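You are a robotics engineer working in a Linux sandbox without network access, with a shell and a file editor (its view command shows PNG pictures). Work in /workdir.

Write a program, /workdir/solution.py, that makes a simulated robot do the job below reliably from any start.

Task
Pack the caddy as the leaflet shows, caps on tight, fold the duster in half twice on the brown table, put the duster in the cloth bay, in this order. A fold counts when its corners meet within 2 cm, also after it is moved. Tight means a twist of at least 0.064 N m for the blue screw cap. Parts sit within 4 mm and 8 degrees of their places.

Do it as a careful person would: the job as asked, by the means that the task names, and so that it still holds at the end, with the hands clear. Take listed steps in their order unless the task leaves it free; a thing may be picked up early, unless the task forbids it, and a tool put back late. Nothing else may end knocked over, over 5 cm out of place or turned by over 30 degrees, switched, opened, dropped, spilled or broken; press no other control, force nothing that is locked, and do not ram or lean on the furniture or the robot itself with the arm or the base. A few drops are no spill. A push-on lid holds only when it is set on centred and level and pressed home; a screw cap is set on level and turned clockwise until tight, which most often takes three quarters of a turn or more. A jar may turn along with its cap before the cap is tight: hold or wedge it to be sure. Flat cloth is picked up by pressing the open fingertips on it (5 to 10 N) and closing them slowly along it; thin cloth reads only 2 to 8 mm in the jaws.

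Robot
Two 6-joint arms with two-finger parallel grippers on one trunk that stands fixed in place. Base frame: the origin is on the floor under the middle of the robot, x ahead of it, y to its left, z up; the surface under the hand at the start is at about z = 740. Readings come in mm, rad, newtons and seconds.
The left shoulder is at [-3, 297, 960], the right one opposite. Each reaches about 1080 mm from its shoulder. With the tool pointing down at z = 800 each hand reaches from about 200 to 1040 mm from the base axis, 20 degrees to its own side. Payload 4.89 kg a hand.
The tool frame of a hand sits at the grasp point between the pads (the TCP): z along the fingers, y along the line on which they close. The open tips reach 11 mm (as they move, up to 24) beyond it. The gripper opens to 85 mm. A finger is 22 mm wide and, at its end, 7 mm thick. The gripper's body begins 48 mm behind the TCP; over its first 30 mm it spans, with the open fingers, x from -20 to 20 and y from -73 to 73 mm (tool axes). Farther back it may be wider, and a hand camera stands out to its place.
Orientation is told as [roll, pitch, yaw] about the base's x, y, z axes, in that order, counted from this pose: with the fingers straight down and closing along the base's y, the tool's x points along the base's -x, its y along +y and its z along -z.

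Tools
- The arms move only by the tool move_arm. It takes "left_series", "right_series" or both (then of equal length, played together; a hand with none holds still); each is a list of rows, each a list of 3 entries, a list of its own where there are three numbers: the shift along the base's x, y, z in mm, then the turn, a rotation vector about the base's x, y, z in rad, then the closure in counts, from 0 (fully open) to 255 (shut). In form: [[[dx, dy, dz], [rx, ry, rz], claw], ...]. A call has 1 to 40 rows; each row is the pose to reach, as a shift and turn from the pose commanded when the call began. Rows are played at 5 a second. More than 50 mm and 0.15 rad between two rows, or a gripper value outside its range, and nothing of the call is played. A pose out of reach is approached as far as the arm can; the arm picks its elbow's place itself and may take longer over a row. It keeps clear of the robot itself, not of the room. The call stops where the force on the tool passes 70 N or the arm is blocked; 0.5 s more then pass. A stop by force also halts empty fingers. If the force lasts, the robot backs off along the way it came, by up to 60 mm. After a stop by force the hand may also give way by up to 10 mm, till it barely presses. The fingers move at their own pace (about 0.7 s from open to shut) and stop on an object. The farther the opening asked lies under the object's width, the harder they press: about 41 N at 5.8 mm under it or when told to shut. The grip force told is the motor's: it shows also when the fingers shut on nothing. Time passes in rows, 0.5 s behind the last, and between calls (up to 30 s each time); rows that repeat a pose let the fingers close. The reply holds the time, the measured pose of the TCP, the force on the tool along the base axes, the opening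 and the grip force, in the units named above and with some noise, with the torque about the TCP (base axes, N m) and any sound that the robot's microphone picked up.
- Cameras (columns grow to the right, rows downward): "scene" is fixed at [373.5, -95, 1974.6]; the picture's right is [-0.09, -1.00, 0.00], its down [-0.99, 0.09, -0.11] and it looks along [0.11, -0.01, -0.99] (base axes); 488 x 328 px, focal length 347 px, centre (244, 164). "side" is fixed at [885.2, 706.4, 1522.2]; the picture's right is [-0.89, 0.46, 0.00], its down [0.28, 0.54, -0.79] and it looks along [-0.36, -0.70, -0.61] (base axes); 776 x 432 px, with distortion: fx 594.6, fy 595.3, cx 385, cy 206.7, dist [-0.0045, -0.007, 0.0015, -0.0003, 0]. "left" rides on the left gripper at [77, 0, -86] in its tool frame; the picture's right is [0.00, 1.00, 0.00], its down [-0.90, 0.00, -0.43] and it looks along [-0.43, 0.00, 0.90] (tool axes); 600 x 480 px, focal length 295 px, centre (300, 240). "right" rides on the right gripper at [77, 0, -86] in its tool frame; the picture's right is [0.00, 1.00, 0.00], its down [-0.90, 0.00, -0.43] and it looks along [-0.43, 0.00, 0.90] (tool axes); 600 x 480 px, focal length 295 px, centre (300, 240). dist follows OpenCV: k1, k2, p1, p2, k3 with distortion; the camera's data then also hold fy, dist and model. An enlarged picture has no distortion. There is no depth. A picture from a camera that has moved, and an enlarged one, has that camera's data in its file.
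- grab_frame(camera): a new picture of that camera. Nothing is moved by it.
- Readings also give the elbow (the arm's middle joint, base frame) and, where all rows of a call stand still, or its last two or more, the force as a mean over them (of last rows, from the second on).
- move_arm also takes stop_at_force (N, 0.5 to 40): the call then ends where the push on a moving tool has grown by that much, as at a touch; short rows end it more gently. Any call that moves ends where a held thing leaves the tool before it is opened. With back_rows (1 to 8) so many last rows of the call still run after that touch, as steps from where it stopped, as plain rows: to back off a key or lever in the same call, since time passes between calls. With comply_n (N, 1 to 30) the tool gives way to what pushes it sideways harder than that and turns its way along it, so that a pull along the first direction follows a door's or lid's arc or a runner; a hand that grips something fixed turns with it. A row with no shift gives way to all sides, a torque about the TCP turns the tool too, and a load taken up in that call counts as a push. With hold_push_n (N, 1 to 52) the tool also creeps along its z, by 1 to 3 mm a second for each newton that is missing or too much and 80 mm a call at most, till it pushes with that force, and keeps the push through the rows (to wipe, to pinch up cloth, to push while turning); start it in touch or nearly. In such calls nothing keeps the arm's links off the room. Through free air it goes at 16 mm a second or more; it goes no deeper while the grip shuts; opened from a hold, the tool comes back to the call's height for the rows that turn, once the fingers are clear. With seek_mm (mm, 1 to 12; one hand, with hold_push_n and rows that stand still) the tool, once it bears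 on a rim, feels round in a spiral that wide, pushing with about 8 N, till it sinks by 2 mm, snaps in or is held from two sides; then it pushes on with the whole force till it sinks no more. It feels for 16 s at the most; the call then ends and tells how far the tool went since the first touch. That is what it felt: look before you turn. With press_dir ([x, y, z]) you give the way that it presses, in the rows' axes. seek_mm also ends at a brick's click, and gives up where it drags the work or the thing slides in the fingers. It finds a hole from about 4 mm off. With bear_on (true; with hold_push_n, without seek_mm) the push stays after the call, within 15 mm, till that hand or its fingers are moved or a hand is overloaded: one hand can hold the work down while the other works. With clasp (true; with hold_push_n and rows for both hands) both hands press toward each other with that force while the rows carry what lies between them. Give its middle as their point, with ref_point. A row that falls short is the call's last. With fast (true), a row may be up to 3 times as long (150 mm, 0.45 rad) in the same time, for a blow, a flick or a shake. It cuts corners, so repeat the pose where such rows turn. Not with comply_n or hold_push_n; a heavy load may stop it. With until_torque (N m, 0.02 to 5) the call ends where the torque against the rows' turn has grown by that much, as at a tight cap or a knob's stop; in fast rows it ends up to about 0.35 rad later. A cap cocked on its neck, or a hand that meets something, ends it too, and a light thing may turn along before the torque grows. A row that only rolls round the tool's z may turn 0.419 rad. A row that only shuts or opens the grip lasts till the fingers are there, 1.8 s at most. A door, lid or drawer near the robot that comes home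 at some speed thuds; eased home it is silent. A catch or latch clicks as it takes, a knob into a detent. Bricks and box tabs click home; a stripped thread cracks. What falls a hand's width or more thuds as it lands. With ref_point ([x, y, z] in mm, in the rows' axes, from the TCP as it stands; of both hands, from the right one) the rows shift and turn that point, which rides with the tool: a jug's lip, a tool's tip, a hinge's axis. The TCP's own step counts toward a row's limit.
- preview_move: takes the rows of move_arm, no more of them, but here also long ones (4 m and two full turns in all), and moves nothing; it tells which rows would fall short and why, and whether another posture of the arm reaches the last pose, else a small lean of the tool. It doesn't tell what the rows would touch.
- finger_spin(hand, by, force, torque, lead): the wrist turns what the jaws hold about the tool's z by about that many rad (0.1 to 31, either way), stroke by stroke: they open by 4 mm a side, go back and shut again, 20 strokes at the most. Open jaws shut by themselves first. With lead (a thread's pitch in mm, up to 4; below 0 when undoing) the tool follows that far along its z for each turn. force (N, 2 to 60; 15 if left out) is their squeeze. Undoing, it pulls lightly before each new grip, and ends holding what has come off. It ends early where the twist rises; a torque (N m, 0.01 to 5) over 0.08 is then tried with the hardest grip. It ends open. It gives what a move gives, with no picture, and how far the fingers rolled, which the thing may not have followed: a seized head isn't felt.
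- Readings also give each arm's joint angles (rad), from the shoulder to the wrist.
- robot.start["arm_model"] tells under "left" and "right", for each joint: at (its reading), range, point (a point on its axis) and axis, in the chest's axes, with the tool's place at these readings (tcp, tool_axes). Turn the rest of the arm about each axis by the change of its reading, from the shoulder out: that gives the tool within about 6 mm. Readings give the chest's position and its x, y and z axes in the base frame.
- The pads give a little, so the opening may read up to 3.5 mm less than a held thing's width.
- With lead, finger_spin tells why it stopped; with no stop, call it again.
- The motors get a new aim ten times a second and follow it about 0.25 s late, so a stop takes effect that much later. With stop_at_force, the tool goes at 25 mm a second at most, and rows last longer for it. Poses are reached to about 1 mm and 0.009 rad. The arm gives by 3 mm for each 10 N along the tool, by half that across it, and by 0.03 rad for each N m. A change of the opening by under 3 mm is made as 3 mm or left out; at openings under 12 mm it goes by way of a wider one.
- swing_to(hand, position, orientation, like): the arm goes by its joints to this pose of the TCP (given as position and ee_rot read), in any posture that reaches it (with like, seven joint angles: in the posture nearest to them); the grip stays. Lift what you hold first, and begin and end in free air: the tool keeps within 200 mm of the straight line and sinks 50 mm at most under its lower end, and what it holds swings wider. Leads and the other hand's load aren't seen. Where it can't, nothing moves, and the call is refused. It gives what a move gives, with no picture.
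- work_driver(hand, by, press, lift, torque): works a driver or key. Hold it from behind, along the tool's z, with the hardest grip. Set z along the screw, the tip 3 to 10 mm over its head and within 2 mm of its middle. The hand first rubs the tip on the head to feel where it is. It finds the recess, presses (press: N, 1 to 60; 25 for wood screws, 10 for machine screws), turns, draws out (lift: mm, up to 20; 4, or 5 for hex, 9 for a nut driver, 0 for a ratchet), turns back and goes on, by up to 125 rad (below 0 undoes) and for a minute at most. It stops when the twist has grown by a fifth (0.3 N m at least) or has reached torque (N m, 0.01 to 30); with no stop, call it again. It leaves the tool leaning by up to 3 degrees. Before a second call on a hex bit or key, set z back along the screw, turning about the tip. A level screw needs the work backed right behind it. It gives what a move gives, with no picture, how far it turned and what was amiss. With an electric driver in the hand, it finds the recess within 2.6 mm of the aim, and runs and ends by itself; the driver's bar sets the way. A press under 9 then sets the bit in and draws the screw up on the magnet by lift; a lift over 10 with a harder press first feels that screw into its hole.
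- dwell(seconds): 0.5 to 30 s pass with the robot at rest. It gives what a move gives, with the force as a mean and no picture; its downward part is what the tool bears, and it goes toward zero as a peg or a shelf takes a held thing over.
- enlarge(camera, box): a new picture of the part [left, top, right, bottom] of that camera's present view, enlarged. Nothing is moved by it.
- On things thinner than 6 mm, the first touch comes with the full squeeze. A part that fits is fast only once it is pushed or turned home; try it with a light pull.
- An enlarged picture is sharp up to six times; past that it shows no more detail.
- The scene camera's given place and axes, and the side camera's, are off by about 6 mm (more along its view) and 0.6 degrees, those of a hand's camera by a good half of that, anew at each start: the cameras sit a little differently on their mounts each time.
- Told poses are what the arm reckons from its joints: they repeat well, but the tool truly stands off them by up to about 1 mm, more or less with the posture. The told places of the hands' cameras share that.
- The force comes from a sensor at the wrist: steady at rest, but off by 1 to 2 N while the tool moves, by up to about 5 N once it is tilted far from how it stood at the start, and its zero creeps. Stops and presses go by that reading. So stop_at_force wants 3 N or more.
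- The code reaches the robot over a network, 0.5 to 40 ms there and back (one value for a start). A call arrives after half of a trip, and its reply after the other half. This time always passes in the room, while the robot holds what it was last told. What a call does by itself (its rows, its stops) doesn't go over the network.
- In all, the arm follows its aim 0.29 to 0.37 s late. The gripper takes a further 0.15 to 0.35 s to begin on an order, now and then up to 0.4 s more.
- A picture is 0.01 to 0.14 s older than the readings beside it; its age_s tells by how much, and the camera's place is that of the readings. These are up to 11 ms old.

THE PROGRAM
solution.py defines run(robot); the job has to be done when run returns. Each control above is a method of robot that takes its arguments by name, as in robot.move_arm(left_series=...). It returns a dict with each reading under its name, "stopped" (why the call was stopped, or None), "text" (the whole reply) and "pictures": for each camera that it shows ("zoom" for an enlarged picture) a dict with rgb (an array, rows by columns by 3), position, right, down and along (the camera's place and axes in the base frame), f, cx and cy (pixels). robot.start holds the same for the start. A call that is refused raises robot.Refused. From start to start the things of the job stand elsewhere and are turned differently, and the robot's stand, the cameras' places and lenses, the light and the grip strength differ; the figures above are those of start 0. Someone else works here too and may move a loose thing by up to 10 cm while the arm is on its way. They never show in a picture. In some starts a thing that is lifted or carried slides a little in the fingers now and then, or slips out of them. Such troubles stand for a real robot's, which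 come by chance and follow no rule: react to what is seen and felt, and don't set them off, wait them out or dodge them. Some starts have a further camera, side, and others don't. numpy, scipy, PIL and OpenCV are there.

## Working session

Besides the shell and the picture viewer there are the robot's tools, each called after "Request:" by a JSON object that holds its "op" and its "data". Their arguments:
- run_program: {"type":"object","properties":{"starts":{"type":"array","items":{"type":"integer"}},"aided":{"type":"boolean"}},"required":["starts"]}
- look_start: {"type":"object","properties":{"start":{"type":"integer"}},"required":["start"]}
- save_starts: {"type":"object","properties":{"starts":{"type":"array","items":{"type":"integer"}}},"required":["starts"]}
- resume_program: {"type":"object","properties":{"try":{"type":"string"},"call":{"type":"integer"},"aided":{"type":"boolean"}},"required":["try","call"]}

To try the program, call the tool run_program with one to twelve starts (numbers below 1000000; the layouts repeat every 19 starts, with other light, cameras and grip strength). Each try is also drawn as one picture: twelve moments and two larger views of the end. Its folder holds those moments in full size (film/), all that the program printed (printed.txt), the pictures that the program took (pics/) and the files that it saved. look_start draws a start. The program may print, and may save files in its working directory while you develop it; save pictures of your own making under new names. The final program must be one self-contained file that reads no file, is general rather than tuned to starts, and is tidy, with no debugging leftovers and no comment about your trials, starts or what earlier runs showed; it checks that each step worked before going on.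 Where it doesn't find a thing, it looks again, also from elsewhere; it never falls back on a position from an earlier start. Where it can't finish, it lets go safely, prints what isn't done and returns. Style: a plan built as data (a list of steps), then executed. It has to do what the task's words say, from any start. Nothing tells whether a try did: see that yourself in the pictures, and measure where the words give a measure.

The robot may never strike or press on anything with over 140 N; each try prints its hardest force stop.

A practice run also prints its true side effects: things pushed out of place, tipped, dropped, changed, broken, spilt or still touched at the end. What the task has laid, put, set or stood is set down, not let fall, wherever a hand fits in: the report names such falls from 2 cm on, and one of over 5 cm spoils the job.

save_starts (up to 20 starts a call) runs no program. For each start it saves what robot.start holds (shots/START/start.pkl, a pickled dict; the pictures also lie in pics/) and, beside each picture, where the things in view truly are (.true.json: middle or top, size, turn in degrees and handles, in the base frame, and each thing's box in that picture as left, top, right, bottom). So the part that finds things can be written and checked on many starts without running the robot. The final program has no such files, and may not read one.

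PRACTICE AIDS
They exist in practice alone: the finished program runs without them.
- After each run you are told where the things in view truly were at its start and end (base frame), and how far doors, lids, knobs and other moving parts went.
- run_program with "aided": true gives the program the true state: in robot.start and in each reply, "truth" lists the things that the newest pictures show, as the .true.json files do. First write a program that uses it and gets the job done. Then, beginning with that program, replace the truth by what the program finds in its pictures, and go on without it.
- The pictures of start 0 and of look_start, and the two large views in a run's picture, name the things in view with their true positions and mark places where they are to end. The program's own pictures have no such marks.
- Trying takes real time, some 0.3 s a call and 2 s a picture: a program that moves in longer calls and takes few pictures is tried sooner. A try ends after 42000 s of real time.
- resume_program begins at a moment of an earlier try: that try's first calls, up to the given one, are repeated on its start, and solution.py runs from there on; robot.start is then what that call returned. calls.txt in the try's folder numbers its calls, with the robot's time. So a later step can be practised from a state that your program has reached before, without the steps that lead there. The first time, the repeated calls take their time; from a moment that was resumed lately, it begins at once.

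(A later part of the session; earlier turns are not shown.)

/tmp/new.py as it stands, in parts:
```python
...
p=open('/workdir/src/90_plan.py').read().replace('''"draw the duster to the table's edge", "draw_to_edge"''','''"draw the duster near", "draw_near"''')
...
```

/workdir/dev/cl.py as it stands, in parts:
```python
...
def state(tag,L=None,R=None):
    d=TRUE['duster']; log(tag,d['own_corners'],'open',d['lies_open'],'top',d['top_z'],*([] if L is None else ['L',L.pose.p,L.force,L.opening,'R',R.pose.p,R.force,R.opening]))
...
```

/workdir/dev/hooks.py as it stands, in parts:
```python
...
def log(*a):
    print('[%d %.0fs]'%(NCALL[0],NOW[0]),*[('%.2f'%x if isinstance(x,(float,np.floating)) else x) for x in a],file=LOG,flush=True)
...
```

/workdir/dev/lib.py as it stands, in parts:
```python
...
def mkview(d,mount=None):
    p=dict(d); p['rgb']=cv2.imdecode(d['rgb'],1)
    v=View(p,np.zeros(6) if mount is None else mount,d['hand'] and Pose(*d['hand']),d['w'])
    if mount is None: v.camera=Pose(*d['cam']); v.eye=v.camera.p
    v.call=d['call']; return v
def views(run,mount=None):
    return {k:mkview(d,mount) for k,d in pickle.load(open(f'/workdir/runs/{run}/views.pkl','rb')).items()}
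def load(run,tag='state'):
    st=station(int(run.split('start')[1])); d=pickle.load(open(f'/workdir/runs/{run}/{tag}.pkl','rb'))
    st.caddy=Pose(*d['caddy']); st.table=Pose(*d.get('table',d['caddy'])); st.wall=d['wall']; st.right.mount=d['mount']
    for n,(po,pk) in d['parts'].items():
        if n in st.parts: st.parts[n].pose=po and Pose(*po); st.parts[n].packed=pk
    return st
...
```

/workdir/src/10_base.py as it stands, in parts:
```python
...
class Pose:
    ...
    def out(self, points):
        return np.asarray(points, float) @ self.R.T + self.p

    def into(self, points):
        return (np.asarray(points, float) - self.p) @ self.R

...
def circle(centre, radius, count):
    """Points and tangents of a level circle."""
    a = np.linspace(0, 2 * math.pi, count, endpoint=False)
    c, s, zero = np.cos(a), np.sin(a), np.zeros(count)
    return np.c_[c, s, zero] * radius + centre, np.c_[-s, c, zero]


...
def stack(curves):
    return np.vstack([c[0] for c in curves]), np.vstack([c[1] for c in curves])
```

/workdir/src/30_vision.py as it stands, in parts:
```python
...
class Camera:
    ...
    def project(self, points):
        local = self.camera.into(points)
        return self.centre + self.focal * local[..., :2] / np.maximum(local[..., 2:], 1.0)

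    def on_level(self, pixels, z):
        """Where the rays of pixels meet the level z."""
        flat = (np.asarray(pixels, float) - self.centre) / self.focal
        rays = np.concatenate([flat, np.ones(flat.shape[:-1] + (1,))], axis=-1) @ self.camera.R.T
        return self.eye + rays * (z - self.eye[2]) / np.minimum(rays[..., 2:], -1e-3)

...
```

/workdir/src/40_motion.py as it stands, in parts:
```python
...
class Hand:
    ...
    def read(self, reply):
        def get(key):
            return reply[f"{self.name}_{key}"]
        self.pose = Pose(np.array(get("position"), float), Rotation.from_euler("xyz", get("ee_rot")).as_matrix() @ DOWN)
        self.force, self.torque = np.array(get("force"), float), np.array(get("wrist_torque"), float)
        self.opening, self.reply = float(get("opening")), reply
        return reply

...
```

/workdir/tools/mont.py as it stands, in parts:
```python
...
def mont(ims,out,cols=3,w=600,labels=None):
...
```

```bash
cd /workdir && cat src/60_packing.py
```

```text
# ------------------------------------------------------------------------------------- packing

class Lost(Failed):
    """The part is no longer in the jaws."""


LEANS = (0, 10, -10, 20, -20, 29, -29, 37, -37, 45, -45)  # of the tool from a part's axis, in degrees
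CROSS_LEANS = tuple(side * (90 + lean) for side in (1, -1) for lean in (0, 15, -15, 30, -30, 45))
MOST_LEAN = 50.0      # of the tool from the vertical
BITES = (18.0, 9.0)   # from the fingertips to where the pads bear
PAD_HALF_WIDTH = 11.0
RELEASE_GAP = 7.0     # the jaws open this much wider than the part to let go
TIGHT = 0.064         # N m at which the screw cap counts as tight
CAP_TOE = 7.0         # the fingertips grip the screw cap this far above its rim's place when it is home
STROKE_STEP = 0.12
MOST_TURNS = 5
TRIES = 4


def spins(pose):
    """A round part's pose, turned about its own axis in all the ways that keep its y level."""
    return [Pose(pose.p, pose.R @ turn(EZ * math.radians(a))) for a in range(0, 360, 10 if pose.axis[2] > 0.7 else 180)]


def snap_heard(reply):
    return any(line.startswith("heard") and "snap" in line for line in reply["text"].splitlines())


def lean_of(tool):
    return degrees_between(tool.axis, -EZ)


class Packer(Station):
    """Takes the parts with the right hand and puts them where they belong."""

    def __init__(self, robot):
        super().__init__(robot)
        self.held = None          # name of the part in the jaws
        self.hold = None          # its pose in the tool frame
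        self.held_opening = None  # what the opening read when it was gripped
        self.origin = None        # where it was taken from

    # ---- choosing a grip

    def grip(self, part, lean, at, bite, poses):
        """The tool's pose in the part's frame, and how long a line the pads touch.

        The pads bear on the part at height `at`, at most `bite` from their tips: less, where the
        fingers would touch the floor with the part at one of the poses.
        """
        sine, cosine = abs(math.sin(math.radians(lean))), math.cos(math.radians(lean))
        for pose in poses:
            if pose.axis[2] > 0.7:
                bite = min(bite, (at - part.toe - PAD_HALF_WIDTH * sine) / max(cosine, 0.01))
            else:
                local = self.caddy.into(pose.out(EZ * at))
                depth = min(13.0, local[2] - CADDY.floor(local) - 1.8)
                bite = min(bite, (depth - PAD_HALF_WIDTH * abs(cosine)) / max(sine, 0.01))
        along = np.arange(-30.0, 30.0)
        touch = ((np.abs(along * sine) < PAD_HALF_WIDTH) & (bite + along * cosine > 0)
                 & (part.shape.radius_at(at + along) > part.width / 2 - 1))
        R = tool_axes(0, lean)
        return Pose(EZ * at - R[:, 2] * (finger_reach(part.width) - bite), R), float(touch.sum())

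    def room_above(self, tools, opening, but):
        """The least clearance on the way straight down to each tool pose."""
        rises = (0, 20, 45, 80)
        room = self.clearance(self.right, [tool.raised(r) for tool in tools for r in rises], opening, but)
        return np.where([lean_of(tool) < MOST_LEAN for tool in tools], room.reshape(-1, len(rises)).min(axis=1), -99.0)

    def placement(self, name, hold, goal, near=None):
        """The best tool pose that brings a part, held so, to its goal, and the clearance there."""
        tools = [pose @ hold.inverse() for pose in spins(goal)]
        room = self.room_above(tools, self.parts[name].width + RELEASE_GAP, [name])
        roll = self.right.posture(np.array([t.p for t in tools]), np.array([t.R for t in tools]))[1]
        away = [norm(rotvec(t.R @ near.R.T)) if near else 0.0 for t in tools]
        i = np.argmax(np.minimum(room, ROOMY) + 0.02 * np.minimum(room, 40) - 0.6 * np.array(away) - 0.4 * np.abs(roll))
        return tools[i], room[i]

    def choose_grip(self, name, start, goal, leans, least_room=0.0):
        """How to take a part from start so that it can be put at goal: (score, its pose, grip, opening), or None."""
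        part, options = self.parts[name], []
        at = part.grip_at if max(start.axis[2], goal.axis[2]) > 0.7 else min(part.shape.height / 2, REST_MIDDLE)
        balls = gripper_balls(part.width)
        for lean, bite in itertools.product(leans, BITES):
            grip, touch = self.grip(part, lean, at, bite, (start, goal))
            poses = [pose for pose in spins(start) if lean_of(pose @ grip) < MOST_LEAN]
            if not poses or touch < 7 or (part.shape.distance(grip.out(balls[:, :3])) - balls[:, 3]).min() < 2.5:
                continue
            target, room_there = self.placement(name, grip.inverse(), goal)
            away = np.array([norm(rotvec((pose @ grip).R @ target.R.T)) for pose in poses])
            for gap in (20, 13, 8) if room_there > least_room else ():
                opening = min(85.0, part.width + gap)
                room = np.minimum(self.room_above([pose @ grip for pose in poses], opening, [name]), room_there)
                score = (np.minimum(room, ROOMY) + 0.02 * np.minimum(room, 40) + 0.2 * gap + 0.15 * min(touch, 25)
                         - 0.04 * (lean_of(target) + lean_of(poses[0] @ grip)) - 0.4 * away + (lean <= 0))
                options += [(score[i], poses[i], grip, opening) for i in np.flatnonzero(room > least_room)]
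        return max(options, key=lambda option: option[0], default=None)

    def stopovers(self, name):
        """Free places in the empty cloth bay for a part, standing if it stands now and lying if it lies."""
        part, bay = self.parts[name], self.caddy @ Pose(CADDY.BAY)
        if part.pose.axis[2] > 0.7:
            poses = [bay @ Pose(np.array([x, y, 0.0])) for y in (55, 0) for x in (-45, 15)]
        else:
            back, up = part.shape.height / 2 + 12, EZ * part.width / 2
            poses = [bay @ Pose(up - back * heading(a), frame_along(heading(a))) for a in (-135, 180, 135, 90, -90, -45)]
        return [pose for pose in poses if all(shape.distance(at.into(pose.out(part.shape.rings))).min() > 25
                                              for shape, at in self.things([name]))]

    # ---- taking and carrying

    def notice_moves(self, trusted):
        """Look whether the loose parts are still in their places; find those that are not. Tells whether any moved.

        Those that turn up where they were join the set of trusted ones, which are not doubted again.
        """
        view = self.right.look()
        caddy_moved = not self.caddy_in_place(view, self.things())
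        missed = {name: self.parts[name].pose for name in self.gone(view) if name not in trusted}
        if caddy_moved:
            self.find_caddy_again()
        for name in missed:
            self.parts[name].pose = None
        for name, pose in missed.items():
            self.find_again(name)
            if norm(self.parts[name].pose.p - pose.p) < 4:
                trusted.add(name)
        return caddy_moved or bool(missed)

    def take(self, name, goal, leans):
        """Grip a part so that it can be put at goal. Tells whether there was such a grip."""
        hand, part, trusted = self.right, self.parts[name], set()
        for _ in range(TRIES + 1):
            if part.pose is None:
                self.find_again(name)
            choice = self.choose_grip(name, part.pose, goal, leans)
            if choice is None:
                return False
            _, part.pose, grip, opening = choice
            tool = part.pose @ grip
            rise = part.pose.out(part.shape.rings)[:, 2].max() + 18 - tool.out(finger_points(opening))[:, 2].min()
            self.travel(tool.raised(rise), opening, rest=3)
            if self.notice_moves(trusted):
                continue
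            pose, score = self.refine(name, [hand.look_at(part.pose.out(part.shape.rings), 14)], part.pose, 12)
            shift, part.pose = norm(pose.p - part.pose.p), pose if score > 0.2 else None
            if part.pose is None or shift > 6:
                continue
            tool = pose @ grip
            hand.go(tool.raised(rise - 8), step=12)
            if hand.creep(tool.p - hand.pose.p, 5.0, 5) or hand.go(tool, rest=1):
                hand.go(tool.raised(rise))
                continue
            hand.set_opening(part.width - part.squeeze, 5)
            if not -part.give < hand.opening - part.width < 2.5:
                hand.set_opening(opening)
                hand.go(tool.raised(rise))
                continue
            self.held, self.held_opening, self.origin, part.pose = name, hand.opening, pose, None
            self.note_hold(hand.pose.inverse() @ pose, 0.0)
            return True
        part.pose = None
        raise Failed(f"the {name} could not be gripped")

    def note_hold(self, hold, play):
        """Keep how the part sits in the jaws, which draw it to their middle but for some play."""
        axis = unit(hold.axis * (1, 0, 1))
        self.hold = Pose(np.clip(hold.p, (-np.inf, -play, -np.inf), (np.inf, play, np.inf)), np.c_[np.cross(EY, axis), EY, axis])

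    def look_at_held(self, *more):
        points = (self.right.pose @ self.hold).out(self.parts[self.held].shape.rings)
        return self.right.look_at(np.vstack([points, *more]), 14)

    def look_again_at_hold(self, view):
        """Follow the held part if a picture shows clearly that it has slid down in the fingers, or tipped."""
        hand, part = self.right, self.parts[self.held]
        pose, across = hand.pose @ self.hold, hand.pose.R[:, 1]
        shape = Squeezed(part.shape, min(1.0, (hand.opening + 0.7) / part.width))
        pads = pose.out(EZ * pose.into(hand.pose.out(EZ * (finger_reach(hand.opening) - 12)))[2])
        #          what the fit has to gain, its freedoms
        guesses = [(0.0, [slide(EZ, 0, 0.3), tip(across, 0, 0.3)]), (0.04, [slide(EZ, 20, 6), tip(across, 0, 0.5)])]
        if part.stands:  # a slender part looks much the same when it tips toward the camera
            guesses.append((0.25, [slide(EZ, 14, 6), tip(across, 12, 4)]))
        fits = [(fit([view], shape, pose, [slide(across, 0, 0.5), *freedoms], self.screens(pose), pads), gain)
                for gain, freedoms in guesses]
        pose, quality = max(fits, key=lambda f: f[0][1] - f[1])[0]
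        if quality > 0.4:
            self.note_hold(hand.pose.inverse() @ pose, 1.0)

    def check_hold(self, stopped=None):
        if self.right.opening < self.held_opening - 3.2 or "left the tool" in (stopped or ""):
            raise Lost(f"the {self.held} slipped out of the jaws")
        if stopped:
            raise Failed(f"the hand was stopped with the {self.held}: {stopped}")

    def carry(self, goal):
        """Bring the held part to a pose."""
        hand, part = self.right, self.parts[self.held]
        tool, room = self.placement(self.held, self.hold, goal, near=hand.pose)
        if room < -3:
            raise Failed(f"there is no room for the hand with the {self.held}")
        load = self.hold.out(part.shape.rings)
        lowest = (hand.pose.out(load)[:, 2].min(), tool.out(load)[:, 2].min())
        corners = self.route(hand, tool, hand.opening, load=load, least_rise=max(0.0, self.table_z + 45 - max(lowest)))
        self.check_hold(hand.go(*corners, rest=3))

    def move_held(self, pose, **options):
        """Take the held part straight to a pose near by, whatever its spin there."""
        now = self.right.pose @ self.hold
        goal = Pose(pose.p, swing(now.axis, pose.axis) @ now.R)
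        self.check_hold(self.right.go(goal @ self.hold.inverse(), **options))

    def above(self, goal):
        """How far the held part's foot is above a goal."""
        return float((self.right.pose @ self.hold).p[2] - goal.p[2])

    def let_go(self, pose):
        """Open the jaws, with the part resting at pose, and rise clear of it."""
        hand, part = self.right, self.parts[self.held]
        part.pose, self.held = pose, None
        hand.ease()
        hand.set_opening(part.width + RELEASE_GAP, 5)
        top = pose.out(part.shape.rings)[:, 2].max()
        hand.go(hand.pose.raised(top + 18 - hand.pose.out(finger_points(hand.opening))[:, 2].min()), rest=2, step=25)

    def set_down(self, goal):
        """Put the held part down on whatever is under it."""
        self.carry(goal.raised(20))
        self.look_again_at_hold(self.look_at_held())
        self.move_held(goal.raised(12), step=10)
        self.right.creep(-18 * EZ, 1.5, 3)
        self.let_go(goal)

    def move_to_stopover(self, name, suits):
        """Put a part down at a stopover that suits the next grip."""
        leans = LEANS if self.parts[name].pose.axis[2] > 0.7 else CROSS_LEANS
        for stopover in self.stopovers(name):
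            if suits(stopover) and self.take(name, stopover, leans):
                return self.set_down(stopover)
        raise Failed(f"the hand cannot get at the {name}")

    def take_for(self, name, goal, leans=LEANS):
        """Grip a part for a goal, by way of a stopover if the hand cannot get at it as it is."""
        if not self.take(name, goal, leans):
            self.move_to_stopover(name, lambda pose: self.choose_grip(name, pose, goal, leans, 2.0))
            if not self.take(name, goal, leans):
                raise Failed(f"the hand cannot get at the {name}")

    # ---- the steps

    def seat_pose(self, seat):
        x, y, _, _, floor = CADDY.SEATS[seat]
        return self.caddy @ Pose(np.array([x, y, floor]))

    def make_room(self, seats):
        """Take caps out of corners that the hand could not get into once the containers stand in their seats."""
        caps = [name for name in self.parts if "cap" in name and not self.parts[name].packed]
        loose = {name: self.parts[name].pose for name in seats}
        for name, seat in seats.items():
            self.parts[name].pose = self.seat_pose(seat)
        shut_in = [name for name in caps if not self.choose_grip(name, self.parts[name].pose, self.stopovers(name)[0], LEANS, 5.0)]
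        for name, pose in loose.items():
            self.parts[name].pose = pose
        for name in shut_in:
            self.move_to_stopover(name, lambda pose: True)

    def take_aim(self, target):
        """Measure the held part and the caddy near a target in one picture. Gives the picture."""
        view = self.look_at_held(circle(target, 45, 8)[0])
        self.look_again_at_hold(view)
        others = self.things() + [(self.parts[self.held].shape, self.right.pose @ self.hold)]
        pose, quality = fit([view], CADDY, self.caddy, [slide(EX, 5), slide(EY, 5), tip(EZ, 0, 0.1)], others, target)
        if quality > 0.5:
            self.follow_caddy(pose)
        elif not self.caddy_in_place(self.right.look(), others):
            raise Failed("the caddy has been moved")
        return view

    def lower_onto(self, goal):
        """Bring the held part over a goal and lower it until it touches."""
        self.move_held(goal.raised(self.above(goal)), step=6, rest=1)
        self.right.creep(-EZ * (self.above(goal) + 6), 2.0, 4)
        self.check_hold()

    def seat(self, name, seat):
        """Stand a part in its pocket or socket."""
        hand, part = self.right, self.parts[name]
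        depth = CADDY.SEATS[seat][3] - CADDY.SEATS[seat][4]
        if part.pose is not None and norm(part.pose.p - self.seat_pose(seat).p) < 3 and self.confirm(name):
            return
        self.take_for(name, self.seat_pose(seat))
        for miss in (0, 0, 4, -4):  # pictures tell least about the part's distance from the camera
            self.carry(self.seat_pose(seat).raised(depth + 16))
            self.take_aim(self.seat_pose(seat).p + EZ * depth)
            goal = self.seat_pose(seat)
            self.lower_onto(goal.shifted(np.cross(hand.pose.R[:, 1], EZ) * miss))
            if self.above(goal) > depth - 6:
                hand.push(10, seek_mm=5)
            elif self.above(goal) > 2:
                hand.push(12)
            self.check_hold()
            if self.above(goal) < 11:  # short of the floor by a little only if it has slid in the fingers
                self.let_go(goal)
                if not self.confirm(name):
                    raise Failed(f"the {name} does not sit right")
                return
            hand.ease()
            hand.go(hand.pose.raised(max(5.0, depth + 16 - self.above(goal))), step=12)
        raise Failed(f"the {name} does not go into its place")

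    def confirm(self, name):
        """Check that a part sits where it was put: from where the hand is, and if need be from the side."""
        part = self.parts[name]
        freedoms = [slide(EX, 2, 1), slide(EY, 2, 1), slide(EZ, 8, 2)]
        for where in (None, (260, 0, -20), (260, 70, 25)):
            if where:
                self.travel(self.viewpoint(part.pose.out(EZ * part.shape.height / 2), *where))
            view = self.right.look_at(part.pose.out(part.shape.rings), 14)
            others = self.screens(part.pose, name)
            pose, quality = fit([view], part.shape, part.pose, freedoms, others)
            colour = colour_match([view], part.shape, pose.p[None], pose.R, others)[0][0]
            if quality > 0.35 and colour > 0.25 and norm(pose.p - part.pose.p) < 3.5:
                part.packed = True
                return True
        part.pose = None
        return False

    def bring_cap(self, name, onto, height, leans):
        """Set a cap on its container, centred and level. Gives the pose that it has when it is home."""
        hand, body = self.right, self.parts[onto]
        self.take_for(name, body.pose.raised(height), leans)
        self.carry(body.pose.raised(body.shape.height + 14))
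        view = self.take_aim(body.pose.out(EZ * height))
        others = self.screens(body.pose, onto) + [(self.parts[name].shape, hand.pose @ self.hold)]
        pose, quality = fit([view], body.shape, body.pose, [slide(EX, 2, 0.3), slide(EY, 2, 0.3)], others)
        goal = (pose if quality > 0.5 else body.pose).raised(height)
        self.lower_onto(goal)
        return goal

    def feel_top(self, point):
        """Set the shut fingertips lightly on a cap. Gives how far above a point they touch."""
        hand = self.right
        tips = hand.pose.out(finger_points(0))
        lowest = tips[tips[:, 2] < tips[:, 2].min() + 1.5].mean(axis=0)
        over = hand.pose.shifted(point - lowest)
        hand.go(over.raised(25), opening=0, rest=3, step=15)
        hand.go(over.raised(12), step=12)
        hand.creep(-17 * EZ, 1.2, 3.5)
        return hand.pose.p[2] - over.p[2]

    def press_on(self, point):
        """Press on a cap with the shut fingertips. Tells whether its top is down at a point then."""
        hand = self.right
        proud = self.feel_top(point)
        level = hand.pose.p[2] - proud
        snapped = any(snap_heard(hand.push(force)) for force in (25, 38, 50))
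        hand.ease()
        return snapped or hand.pose.p[2] < level + 1.8

    def lift_off(self):
        self.right.go(self.right.pose.raised(30), opening=60, rest=3)

    def push_cap(self, name, onto, height):
        """Set a cap on and press it home."""
        hand = self.right
        goal = self.bring_cap(name, onto, height, LEANS)
        snapped = snap_heard(hand.reply) or any(snap_heard(hand.push(force)) for force in (10, 21))
        self.let_go(goal)
        if not snapped:
            snapped = self.press_on(goal.out(EZ * self.parts[name].shape.height))
            self.lift_off()
        if not snapped or not self.confirm(name):
            self.parts[name].pose = None
            raise Failed(f"the {name} is not home")

    def stroke(self, axis, way):
        """Poses that turn the hand about an upright axis (way -1: clockwise) as far as the wrist and the room allow."""
        hand = self.right
        poses = [hand.pose.turned(turn(EZ * way * STROKE_STEP * i), axis) for i in range(1, 45)]
        free = self.clearance(hand, poses, self.parts[self.held].width + 9, [self.held, "dropper bottle"]) > 1
        return poses[:max(int(np.argmin(np.r_[free, False])) - 3, 0)]

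    def regrip_cap(self, goal):
        """Let go of the screw cap, turn back, and grip it again, well above the bottle's shoulder."""
        hand, cap = self.right, self.parts[self.held]
        hand.ease()
        hand.set_opening(cap.width + 9)
        hand.go(Pose(goal.p + EZ * (CAP_TOE + finger_reach(cap.width)), hand.pose.R), step=6)
        hand.follow(self.stroke(goal.p, 1))
        hand.set_opening(cap.width - cap.squeeze, 5)
        self.check_hold()

    def screw_cap(self, name, onto, height):
        """Screw a cap on, pressing down so that the bottle stays put, until the twist is well over TIGHT."""
        hand = self.right
        goal = self.bring_cap(name, onto, height, (0,))
        slack, turned, tight = hand.torque[2], 0.0, False
        try:
            while not tight and turned < MOST_TURNS * 2 * math.pi:
                stroke = self.stroke(goal.p, -1)
                stopped = hand.follow(stroke, hold_push_n=18, until_torque=1.5 * TIGHT)
                turned += max(STROKE_STEP * len(stroke), 1.0)
                self.regrip_cap(goal)
                tight = (stopped or turned > MOST_TURNS * math.pi) and self.tighten(goal, slack)
        finally:
            self.let_go(goal)
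        proud = self.feel_top(goal.out(EZ * self.parts[name].shape.height))
        self.lift_off()
        if not tight or proud > 2 or not self.confirm(name):
            raise Failed(f"the {name} is not home and tight")

    def tighten(self, goal, slack):
        """Turn on in small steps, pressing harder each time. Tells whether the twist has got high enough."""
        hand = self.right
        for force in (15, 19, 22, 22):
            hand.push(force, 4)
            hand.follow([hand.pose.turned(turn(-EZ * 0.02 * i), goal.p) for i in range(1, 6)], hold_push_n=force)
            if hand.pose.p[2] - finger_reach(hand.opening) < goal.p[2]:  # the fingers may bear on the bottle
                return False
            if hand.torque[2] - slack > 1.5 * TIGHT:
                return True
        return False

    def recover(self):
        """After a step has gone wrong: put down what is still held, and get the hand out of the way."""
        hand = self.right
        hand.ease()
        if self.held:
            part, name = self.parts[self.held], self.held
            try:
                self.check_hold()
                hand.go(hand.pose.raised(25), step=12)
                self.set_down(self.origin)
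            except Failed:
                self.held, self.parts[name].pose = None, None
                hand.set_opening(part.width + RELEASE_GAP)
        hand.go(hand.pose.raised(max(0.0, self.table_z + 190 - hand.pose.p[2])), step=20)
        if not self.caddy_in_place(self.look_from(*CADDY_VIEWS[0]), self.things()):
            self.find_caddy_again()
```

```bash
cd /workdir && U0=30 python dev/o1.py 3 4 runs/047_start*; for s in 2 7 10 16 17; do echo == $s; grep -h "hook " runs/047_start$s/log.txt; done; cat dev/lib.py; ls runs/047_start16 runs/047_start16/film
```

```text
== 2
[64 220s] hook 465.76 [ 0.   -0.5  -0.87] [-0.    0.87 -0.5 ] 76.00 [-328.    454.53  -16.  ]
[64 220s] hook 302.16 [-0.    0.64 -0.77] [-0.    0.77  0.64] 59.12 [-330.    317.59  -16.  ]
[91 302s] hook 323.97 [-0.    0.57 -0.82] [-0.    0.82  0.57] 66.25 [-328.    337.18  -16.  ]
== 7
[67 232s] hook 468.25 [ 0.   -0.5  -0.87] [-0.    0.87 -0.5 ] 76.00 [-328.    457.01  -16.  ]
[67 232s] hook 305.04 [-0.    0.57 -0.82] [-0.    0.82  0.57] 66.25 [-328.    318.25  -16.  ]
[94 313s] hook 312.87 [-0.    0.57 -0.82] [-0.    0.82  0.57] 66.25 [-328.    326.07  -16.  ]
== 10
[68 231s] hook 466.47 [ 0.   -0.57 -0.82] [-0.    0.82 -0.57] 66.25 [-328.    453.26  -16.  ]
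[68 231s] hook 303.74 [-0.14  0.57 -0.81] [0.1  0.82 0.56] 67.27 [-330.    316.95  -16.  ]
[110 348s] hook 318.16 [-0.08  0.5  -0.86] [0.04 0.87 0.5 ] 76.29 [-329.   329.4  -16. ]
== 16
[64 212s] hook 467.94 [-0.   -0.64 -0.77] [ 0.    0.77 -0.64] 59.12 [-330.    452.52  -16.  ]
[64 212s] hook 306.58 [ 0.    0.5  -0.87] [0.   0.87 0.5 ] 76.00 [-328.    317.82  -16.  ]
[90 290s] hook 328.41 [ 0.    0.57 -0.82] [0.   0.82 0.57] 66.25 [-328.    341.61  -16.  ]
== 17
[65 229s] hook 465.57 [ 0.13 -0.75 -0.64] [-0.11  0.63 -0.77] 49.61 [-328.   444.5  -16. ]
[65 229s] hook 303.13 [ 0.13  0.75 -0.64] [0.11 0.63 0.77] 49.61 [-328.   324.2  -16. ]
[91 312s] hook 318.58 [ 0.13  0.75 -0.64] [0.11 0.63 0.77] 49.61 [-328.    339.65  -16.  ]
import sys,pickle,time,glob; sys.path.insert(0,'/workdir/tools'); from truth import truth; from mont import mont
exec(''.join(open(f).read() for f in sorted(glob.glob('/workdir/src/[1-8]*.py'))))
np.set_printoptions(precision=2,suppress=True,linewidth=170)
TN={'dropper bottle':'dropper bottle','spray can':'red spray can','dust blower':'dust blower','polish jar':'polish jar','swab tube':'swab tube','blue cap':'blue screw cap','red cap':'red snap cap','green cap':'green push cap','blue brush':'soft dusting brush','black brush':'stiff flux brush'}
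class Obj: pass
def station(s):
    r=Obj(); r.start=pickle.load(open(f'/workdir/shots/{s%19}/start.pkl','rb')); return Station(r)
def mkview(d,mount=None):
    p=dict(d); p['rgb']=cv2.imdecode(d['rgb'],1)
    v=View(p,np.zeros(6) if mount is None else mount,d['hand'] and Pose(*d['hand']),d['w'])
    if mount is None: v.camera=Pose(*d['cam']); v.eye=v.camera.p
    v.call=d['call']; return v
def views(run,mount=None):
    return {k:mkview(d,mount) for k,d in pickle.load(open(f'/workdir/runs/{run}/views.pkl','rb')).items()}
def load(run,tag='state'):
    st=station(int(run.split('start')[1])); d=pickle.load(open(f'/workdir/runs/{run}/{tag}.pkl','rb'))
    st.caddy=Pose(*d['caddy']); st.table=Pose(*d.get('table',d['caddy'])); st.wall=d['wall']; st.right.mount=d['mount']
    for n,(po,pk) in d['parts'].items():
        if n in st.parts: st.parts[n].pose=po and Pose(*po); st.parts[n].packed=pk
    return st
def draw(v,items,scale=1.0):
    im=cv2.resize(v.rgb,None,fx=scale,fy=scale,interpolation=cv2.INTER_CUBIC); im=(255*(im/255.)**.75).astype(np.uint8)
    for sh,po in items:
        for u in v.project(visible_contour(v,sh,po,())[0])*scale: cv2.circle(im,(int(u[0]),int(u[1])),1,(0,255,255),-1)
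    return im
def load2(run,tag='state'):
    s=int(run.split('start')[1]); r=Obj(); r.start=pickle.load(open(f'/workdir/runs/{run}/start.pkl','rb')); st=Folder(r)
    d=pickle.load(open(f'/workdir/runs/{run}/{tag}.pkl','rb'))
    st.caddy=Pose(*d['caddy']); st.table=Pose(*d['table']); st.wall=d['wall']; st.front=d['front']; st.far_end=d['far_end']; st.right.mount=d['mount']
    for n,(po,pk) in d['parts'].items(): st.parts[n].pose=po and Pose(*po); st.parts[n].packed=pk
    return st
def state_at(run,n): return [f for f in sorted(glob.glob(f'/workdir/runs/{run}/state_*.pkl')) if int(f[-7:-4])<=n][-1].split('/')[-1][:-4]
runs/047_start16:
calls.txt
duster_050.pkl
duster_080.pkl
duster_095.pkl
duster_097.pkl
film
film.png
fit_003_c.jpg
fit_006_c.jpg
fit_008_c.jpg
fit_010_c.jpg
fit_012_c.jpg
fit_014_c.jpg
log.txt
pics
printed.txt
solution.py
start.pkl
state.pkl
state_050.pkl
state_080.pkl
state_095.pkl
state_097.pkl
views.pkl

runs/047_start16/film:
00_0s.png
01_23s.png
02_43s.png
03_62s.png
04_83s.png
05_106s.png
06_126s.png
07_157s.png
08_192s.png
09_240s.png
10_290s.png
11_329s.png
```

View /workdir/view/b.png

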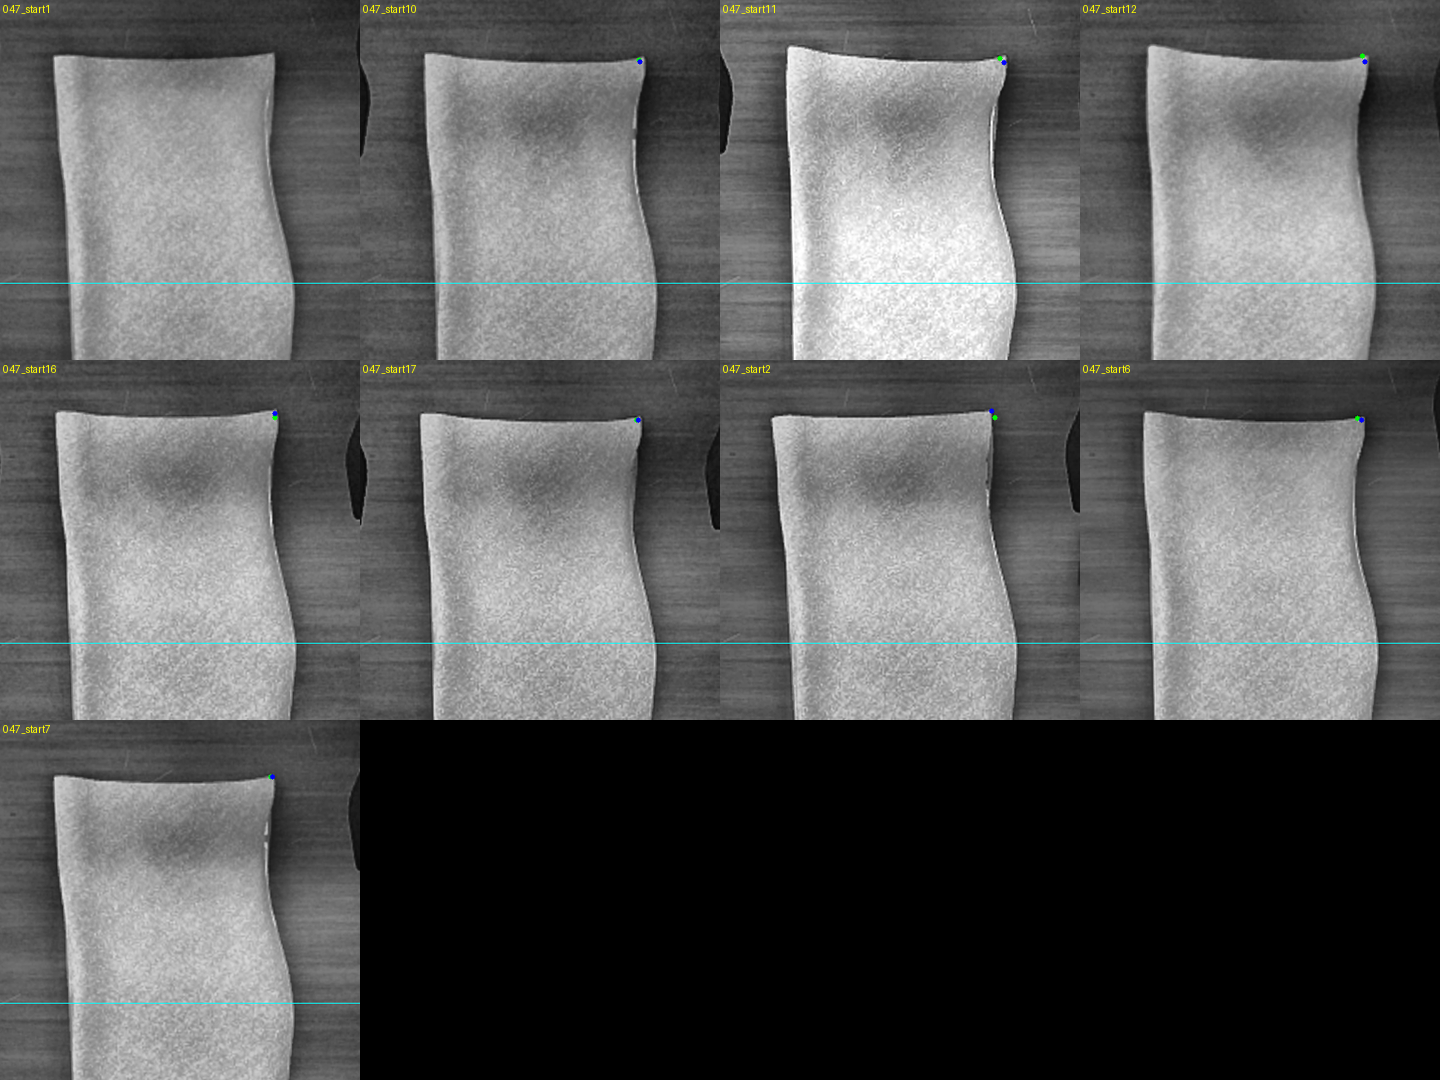

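```bash
cd /workdir && cat > dev/o2.py <<'E'
# o2.py after-tag cols runs: first 'seen' view after the log line holding tag; rectified -> view/b.png
import sys,re,os; exec(open('/workdir/dev/lib.py').read())
ims=[];ks=[];U0=int(os.environ.get("U0",30)); V0=int(os.environ.get("V0",520)); SK=int(os.environ.get("SK",0))
for run in sys.argv[3:]:
    run=run.split('/')[-1]; D=pickle.load(open(f'/workdir/runs/{run}/views.pkl','rb')); S=pickle.load(open(f'/workdir/runs/{run}/state.pkl','rb')); T=Pose(*S['table'])
    lines=open(f'/workdir/runs/{run}/log.txt').readlines(); k=[i for i,l in enumerate(lines) if sys.argv[1] in l]
    if not k: continue
    L=[int(m[1]) for l in lines[k[0]:] for m in [re.match(r'\[(\d+) .*## seen ',l)] if m]
    if len(L)<=SK: continue
    uu,vv=np.meshgrid(np.arange(U0,U0-240,-.6),np.arange(V0,V0-240,-.6),indexing='ij')
    d=D[L[SK]]; v=mkview(d); P=T.out(np.stack([uu,vv,0*uu+8],-1)); px=v.project(P.reshape(-1,3)).reshape(*uu.shape,2).astype(np.float32)-.5
    im=cv2.remap(v.rgb,px[...,0],px[...,1],cv2.INTER_CUBIC); g=cv2.createCLAHE(2,(3,3)).apply(im[...,1]); im=np.dstack([g]*3)
    if d['corners']:
        for i,c in enumerate(v.on_level(v.project(np.array(d['corners'])),T.p[2]+8)):
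            q=T.into(c); cv2.circle(im,(int((V0-q[1])/.6),int((U0-q[0])/.6)),3,[(255,0,0),(0,255,0),(0,0,255),(255,0,255)][i],-1)
    ims.append(im); ks.append(run)
mont(ims,'/workdir/view/b.png',int(sys.argv[2]),1440//int(sys.argv[2]),ks)
E
python dev/o2.py 'P down' 4 runs/047_start{2,7,10,16,6,11,12,17}
```

```text
(no output)
```

View /workdir/view/b.png

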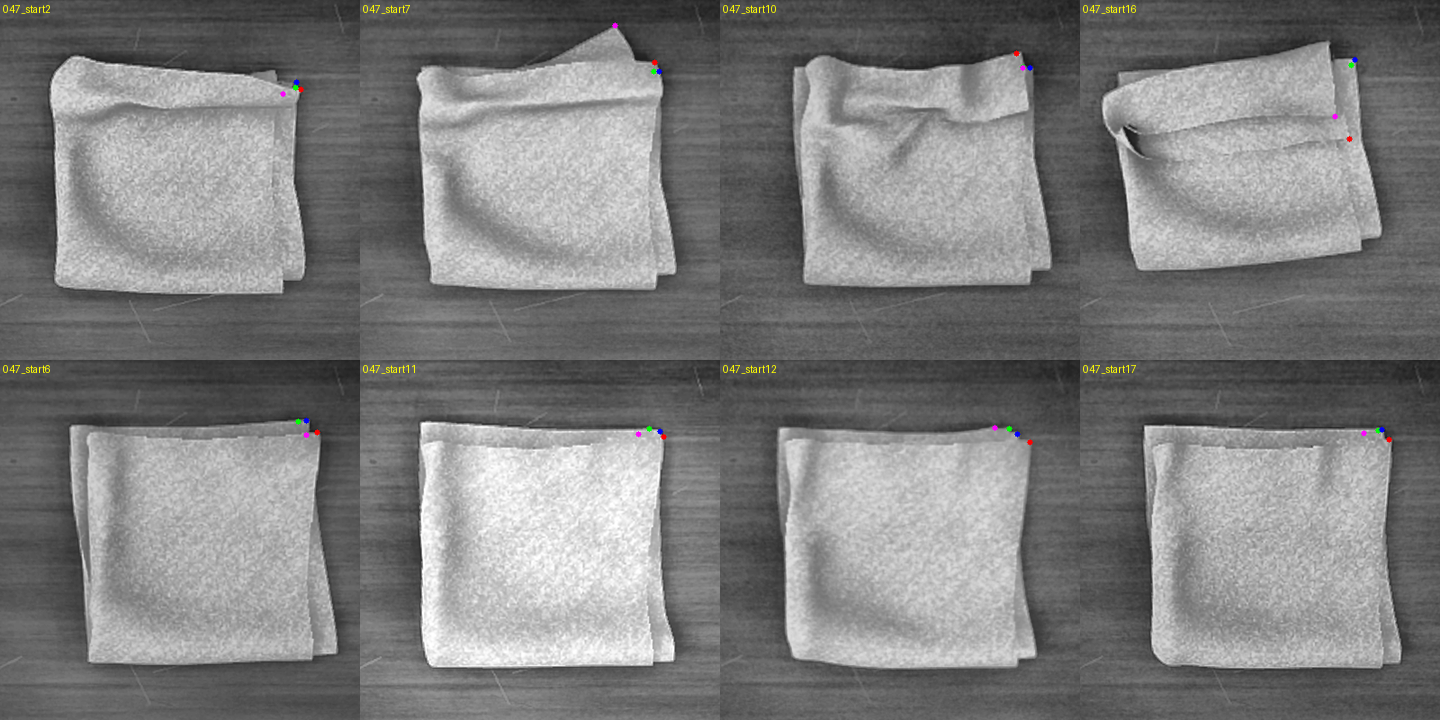

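```bash
cd /workdir && cat > dev/g3.py <<'E'
import sys,re; exec(open('/workdir/dev/lib.py').read())
for run in sys.argv[1:]:
    run=run.split('/')[-1]; D=pickle.load(open(f'/workdir/runs/{run}/views.pkl','rb'))
    n=[int(m[1]) for l in open(f'/workdir/runs/{run}/log.txt') for m in [re.match(r'\[(\d+) .*P down',l)] if m][0]
    p,R=D[n]['hand']; print(run,p,'x',R[:,0],'y',R[:,1],'z',R[:,2])
E
python dev/g3.py runs/047_start{2,7,10,16,6,11,12,17}; cat dev/g1.py; head -c 1500 runs/047_start16/calls.txt; ls runs/047_start16/pics | head -50
```

```text
047_start2 [579.  -26.7 775.4] x [0.82 0.43 0.38] y [ 0.57 -0.61 -0.55] z [-0.    0.66 -0.75]
047_start7 [573.  -23.2 776.4] x [0.82 0.47 0.34] y [ 0.58 -0.66 -0.48] z [ 0.    0.58 -0.81]
047_start10 [ 571.3 -133.6  775.3] x [0.85 0.35 0.4 ] y [ 0.51 -0.73 -0.45] z [ 0.14  0.59 -0.8 ]
047_start16 [580.9 -76.5 776.6] x [0.82 0.49 0.29] y [ 0.57 -0.7  -0.43] z [-0.01  0.51 -0.86]
047_start6 [725.5 -85.9 769.1] x [0.92 0.34 0.2 ] y [ 0.36 -0.55 -0.75] z [-0.14  0.76 -0.63]
047_start11 [729.1 -27.  768.8] x [0.92 0.33 0.19] y [ 0.36 -0.56 -0.74] z [-0.14  0.76 -0.64]
047_start12 [ 727.  -182.   768.3] x [0.93 0.33 0.19] y [ 0.35 -0.57 -0.74] z [-0.13  0.76 -0.64]
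047_start17 [ 676.8 -132.5  768.6] x [0.92 0.33 0.19] y [ 0.36 -0.57 -0.74] z [-0.13  0.76 -0.64]
exec(open('/workdir/dev/lib.py').read())
st=load2('042_start15'); print(st.far_end, st.front)
for n in st.parts: st.parts[n].pose=None
for c in ((709,-360),(659,-360),(609,-360),(759,-410),(759,-360),(659,-410),(609,-460),(759,-510),(609,-410),(709,-460)):
    st.caddy=st.table=Pose(np.array([*c,740.]))
    out=[]
    for hand,hem in ((st.left,385+82),(st.right,385-82)):
        def suits(hand,tip,R):
            g=tip+EX*300; g[2]=754
            return st.clearance(hand,st.roll_over(hand,tip,R,g),4.).min()>4
        for su in (lambda *a:True,suits):
          try:
            R,w,tips=st.hook_poses(hand,hem,su); e=Rotation.from_matrix(R@DOWN.T).as_euler('xyz',degrees=True)
            out.append('%s out%d'%(e.round().astype(int).tolist(),st.front-st.table.into(tips[1])[0]))
          except Failed: out.append('none')
    print(c,out)
R=tool_axes(0,0,45); print([p.R[:,0] for p in st.roll_over(st.right,np.zeros(3),R,EX*300)[::7]])
R=tool_axes(0,0,-45); print([p.R[:,0] for p in st.roll_over(st.left,np.zeros(3),R,EX*300)[::7]])
1 4.9 s move_arm
2 8.7 s move_arm
3 8.7 s enlarge
4 17.5 s move_arm
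5 18.5 s move_arm
6 18.5 s enlarge
7 23.5 s move_arm
8 23.5 s enlarge
9 29.8 s move_arm
10 29.9 s enlarge
11 36.4 s move_arm
12 36.4 s enlarge
13 43.5 s move_arm
14 43.5 s enlarge
15 46.6 s move_arm
16 48.0 s move_arm
17 50.2 s move_arm
18 51.4 s move_arm
19 53.6 s move_arm
20 56.0 s move_arm
21 58.4 s move_arm
22 59.9 s move_arm
23 61.7 s move_arm
24 64.1 s move_arm
25 66.5 s move_arm
26 70.6 s move_arm
27 73.0 s move_arm
28 76.2 s move_arm
29 82.7 s move_arm
30 82.7 s grab_frame
31 91.3 s move_arm
32 92.3 s move_arm
33 98.5 s move_arm
34 100.5 s move_arm
35 102.2 s move_arm
36 105.8 s move_arm
37 107.6 s move_arm
38 114.2 s move_arm
39 120.1 s move_arm
40 120.1 s grab_frame
41 125.5 s move_arm
42 132.1 s move_arm
43 134.1 s move_arm
44 135.9 s move_arm
45 138.9 s move_arm
46 144.1 s move_arm
47 146.1 s move_arm
48 148.8 s move_arm
49 150.2 s move_arm
50 156.6 s move_arm
51 163.3 s move_arm
52 163.3 s grab_frame
53 169.6 s move_arm
54 176.2 s move_arm
55 178.1 s move_arm
56 179.9 s move_arm
57 181.7 s move_arm
58 183.5 s move_arm
59 192.1 s move_arm
60 193.9 s move_arm
61 199.8 s move_arm
62 208.6 s move_arm
63 211.6 s move_arm
64 211.6 s grab_frame
65 215.3 s move_arm
66 216.7 s move_arm
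67 218.6 s move_arm
68 224.2 s move_arm
69 225.6 s move_arm
70 227.4 s move_arm
71 231.0 s move_arm
72 234.1 s move_arm
73 239.5 s move_arm
74 241.5 s move_arm
75 241.5 s grab_frame
76 243.1 s move_arm
77 245.3 s move_arm
7000_left.json
000_left.png
000_right.json
000_right.png
000_scene.json
000_scene.png
000_side.json
000_side.png
004_zoom.json
004_zoom.png
008_zoom.json
008_zoom.png
011_zoom.json
011_zoom.png
014_zoom.json
014_zoom.png
017_zoom.json
017_zoom.png
020_zoom.json
020_zoom.png
042_right.json
042_right.png
056_right.json
056_right.png
072_right.json
072_right.png
088_right.json
088_right.png
101_right.json
101_right.png
110_right.json
110_right.png
119_right.json
119_right.png
128_right.json
128_right.png
134_right.json
134_right.png
```

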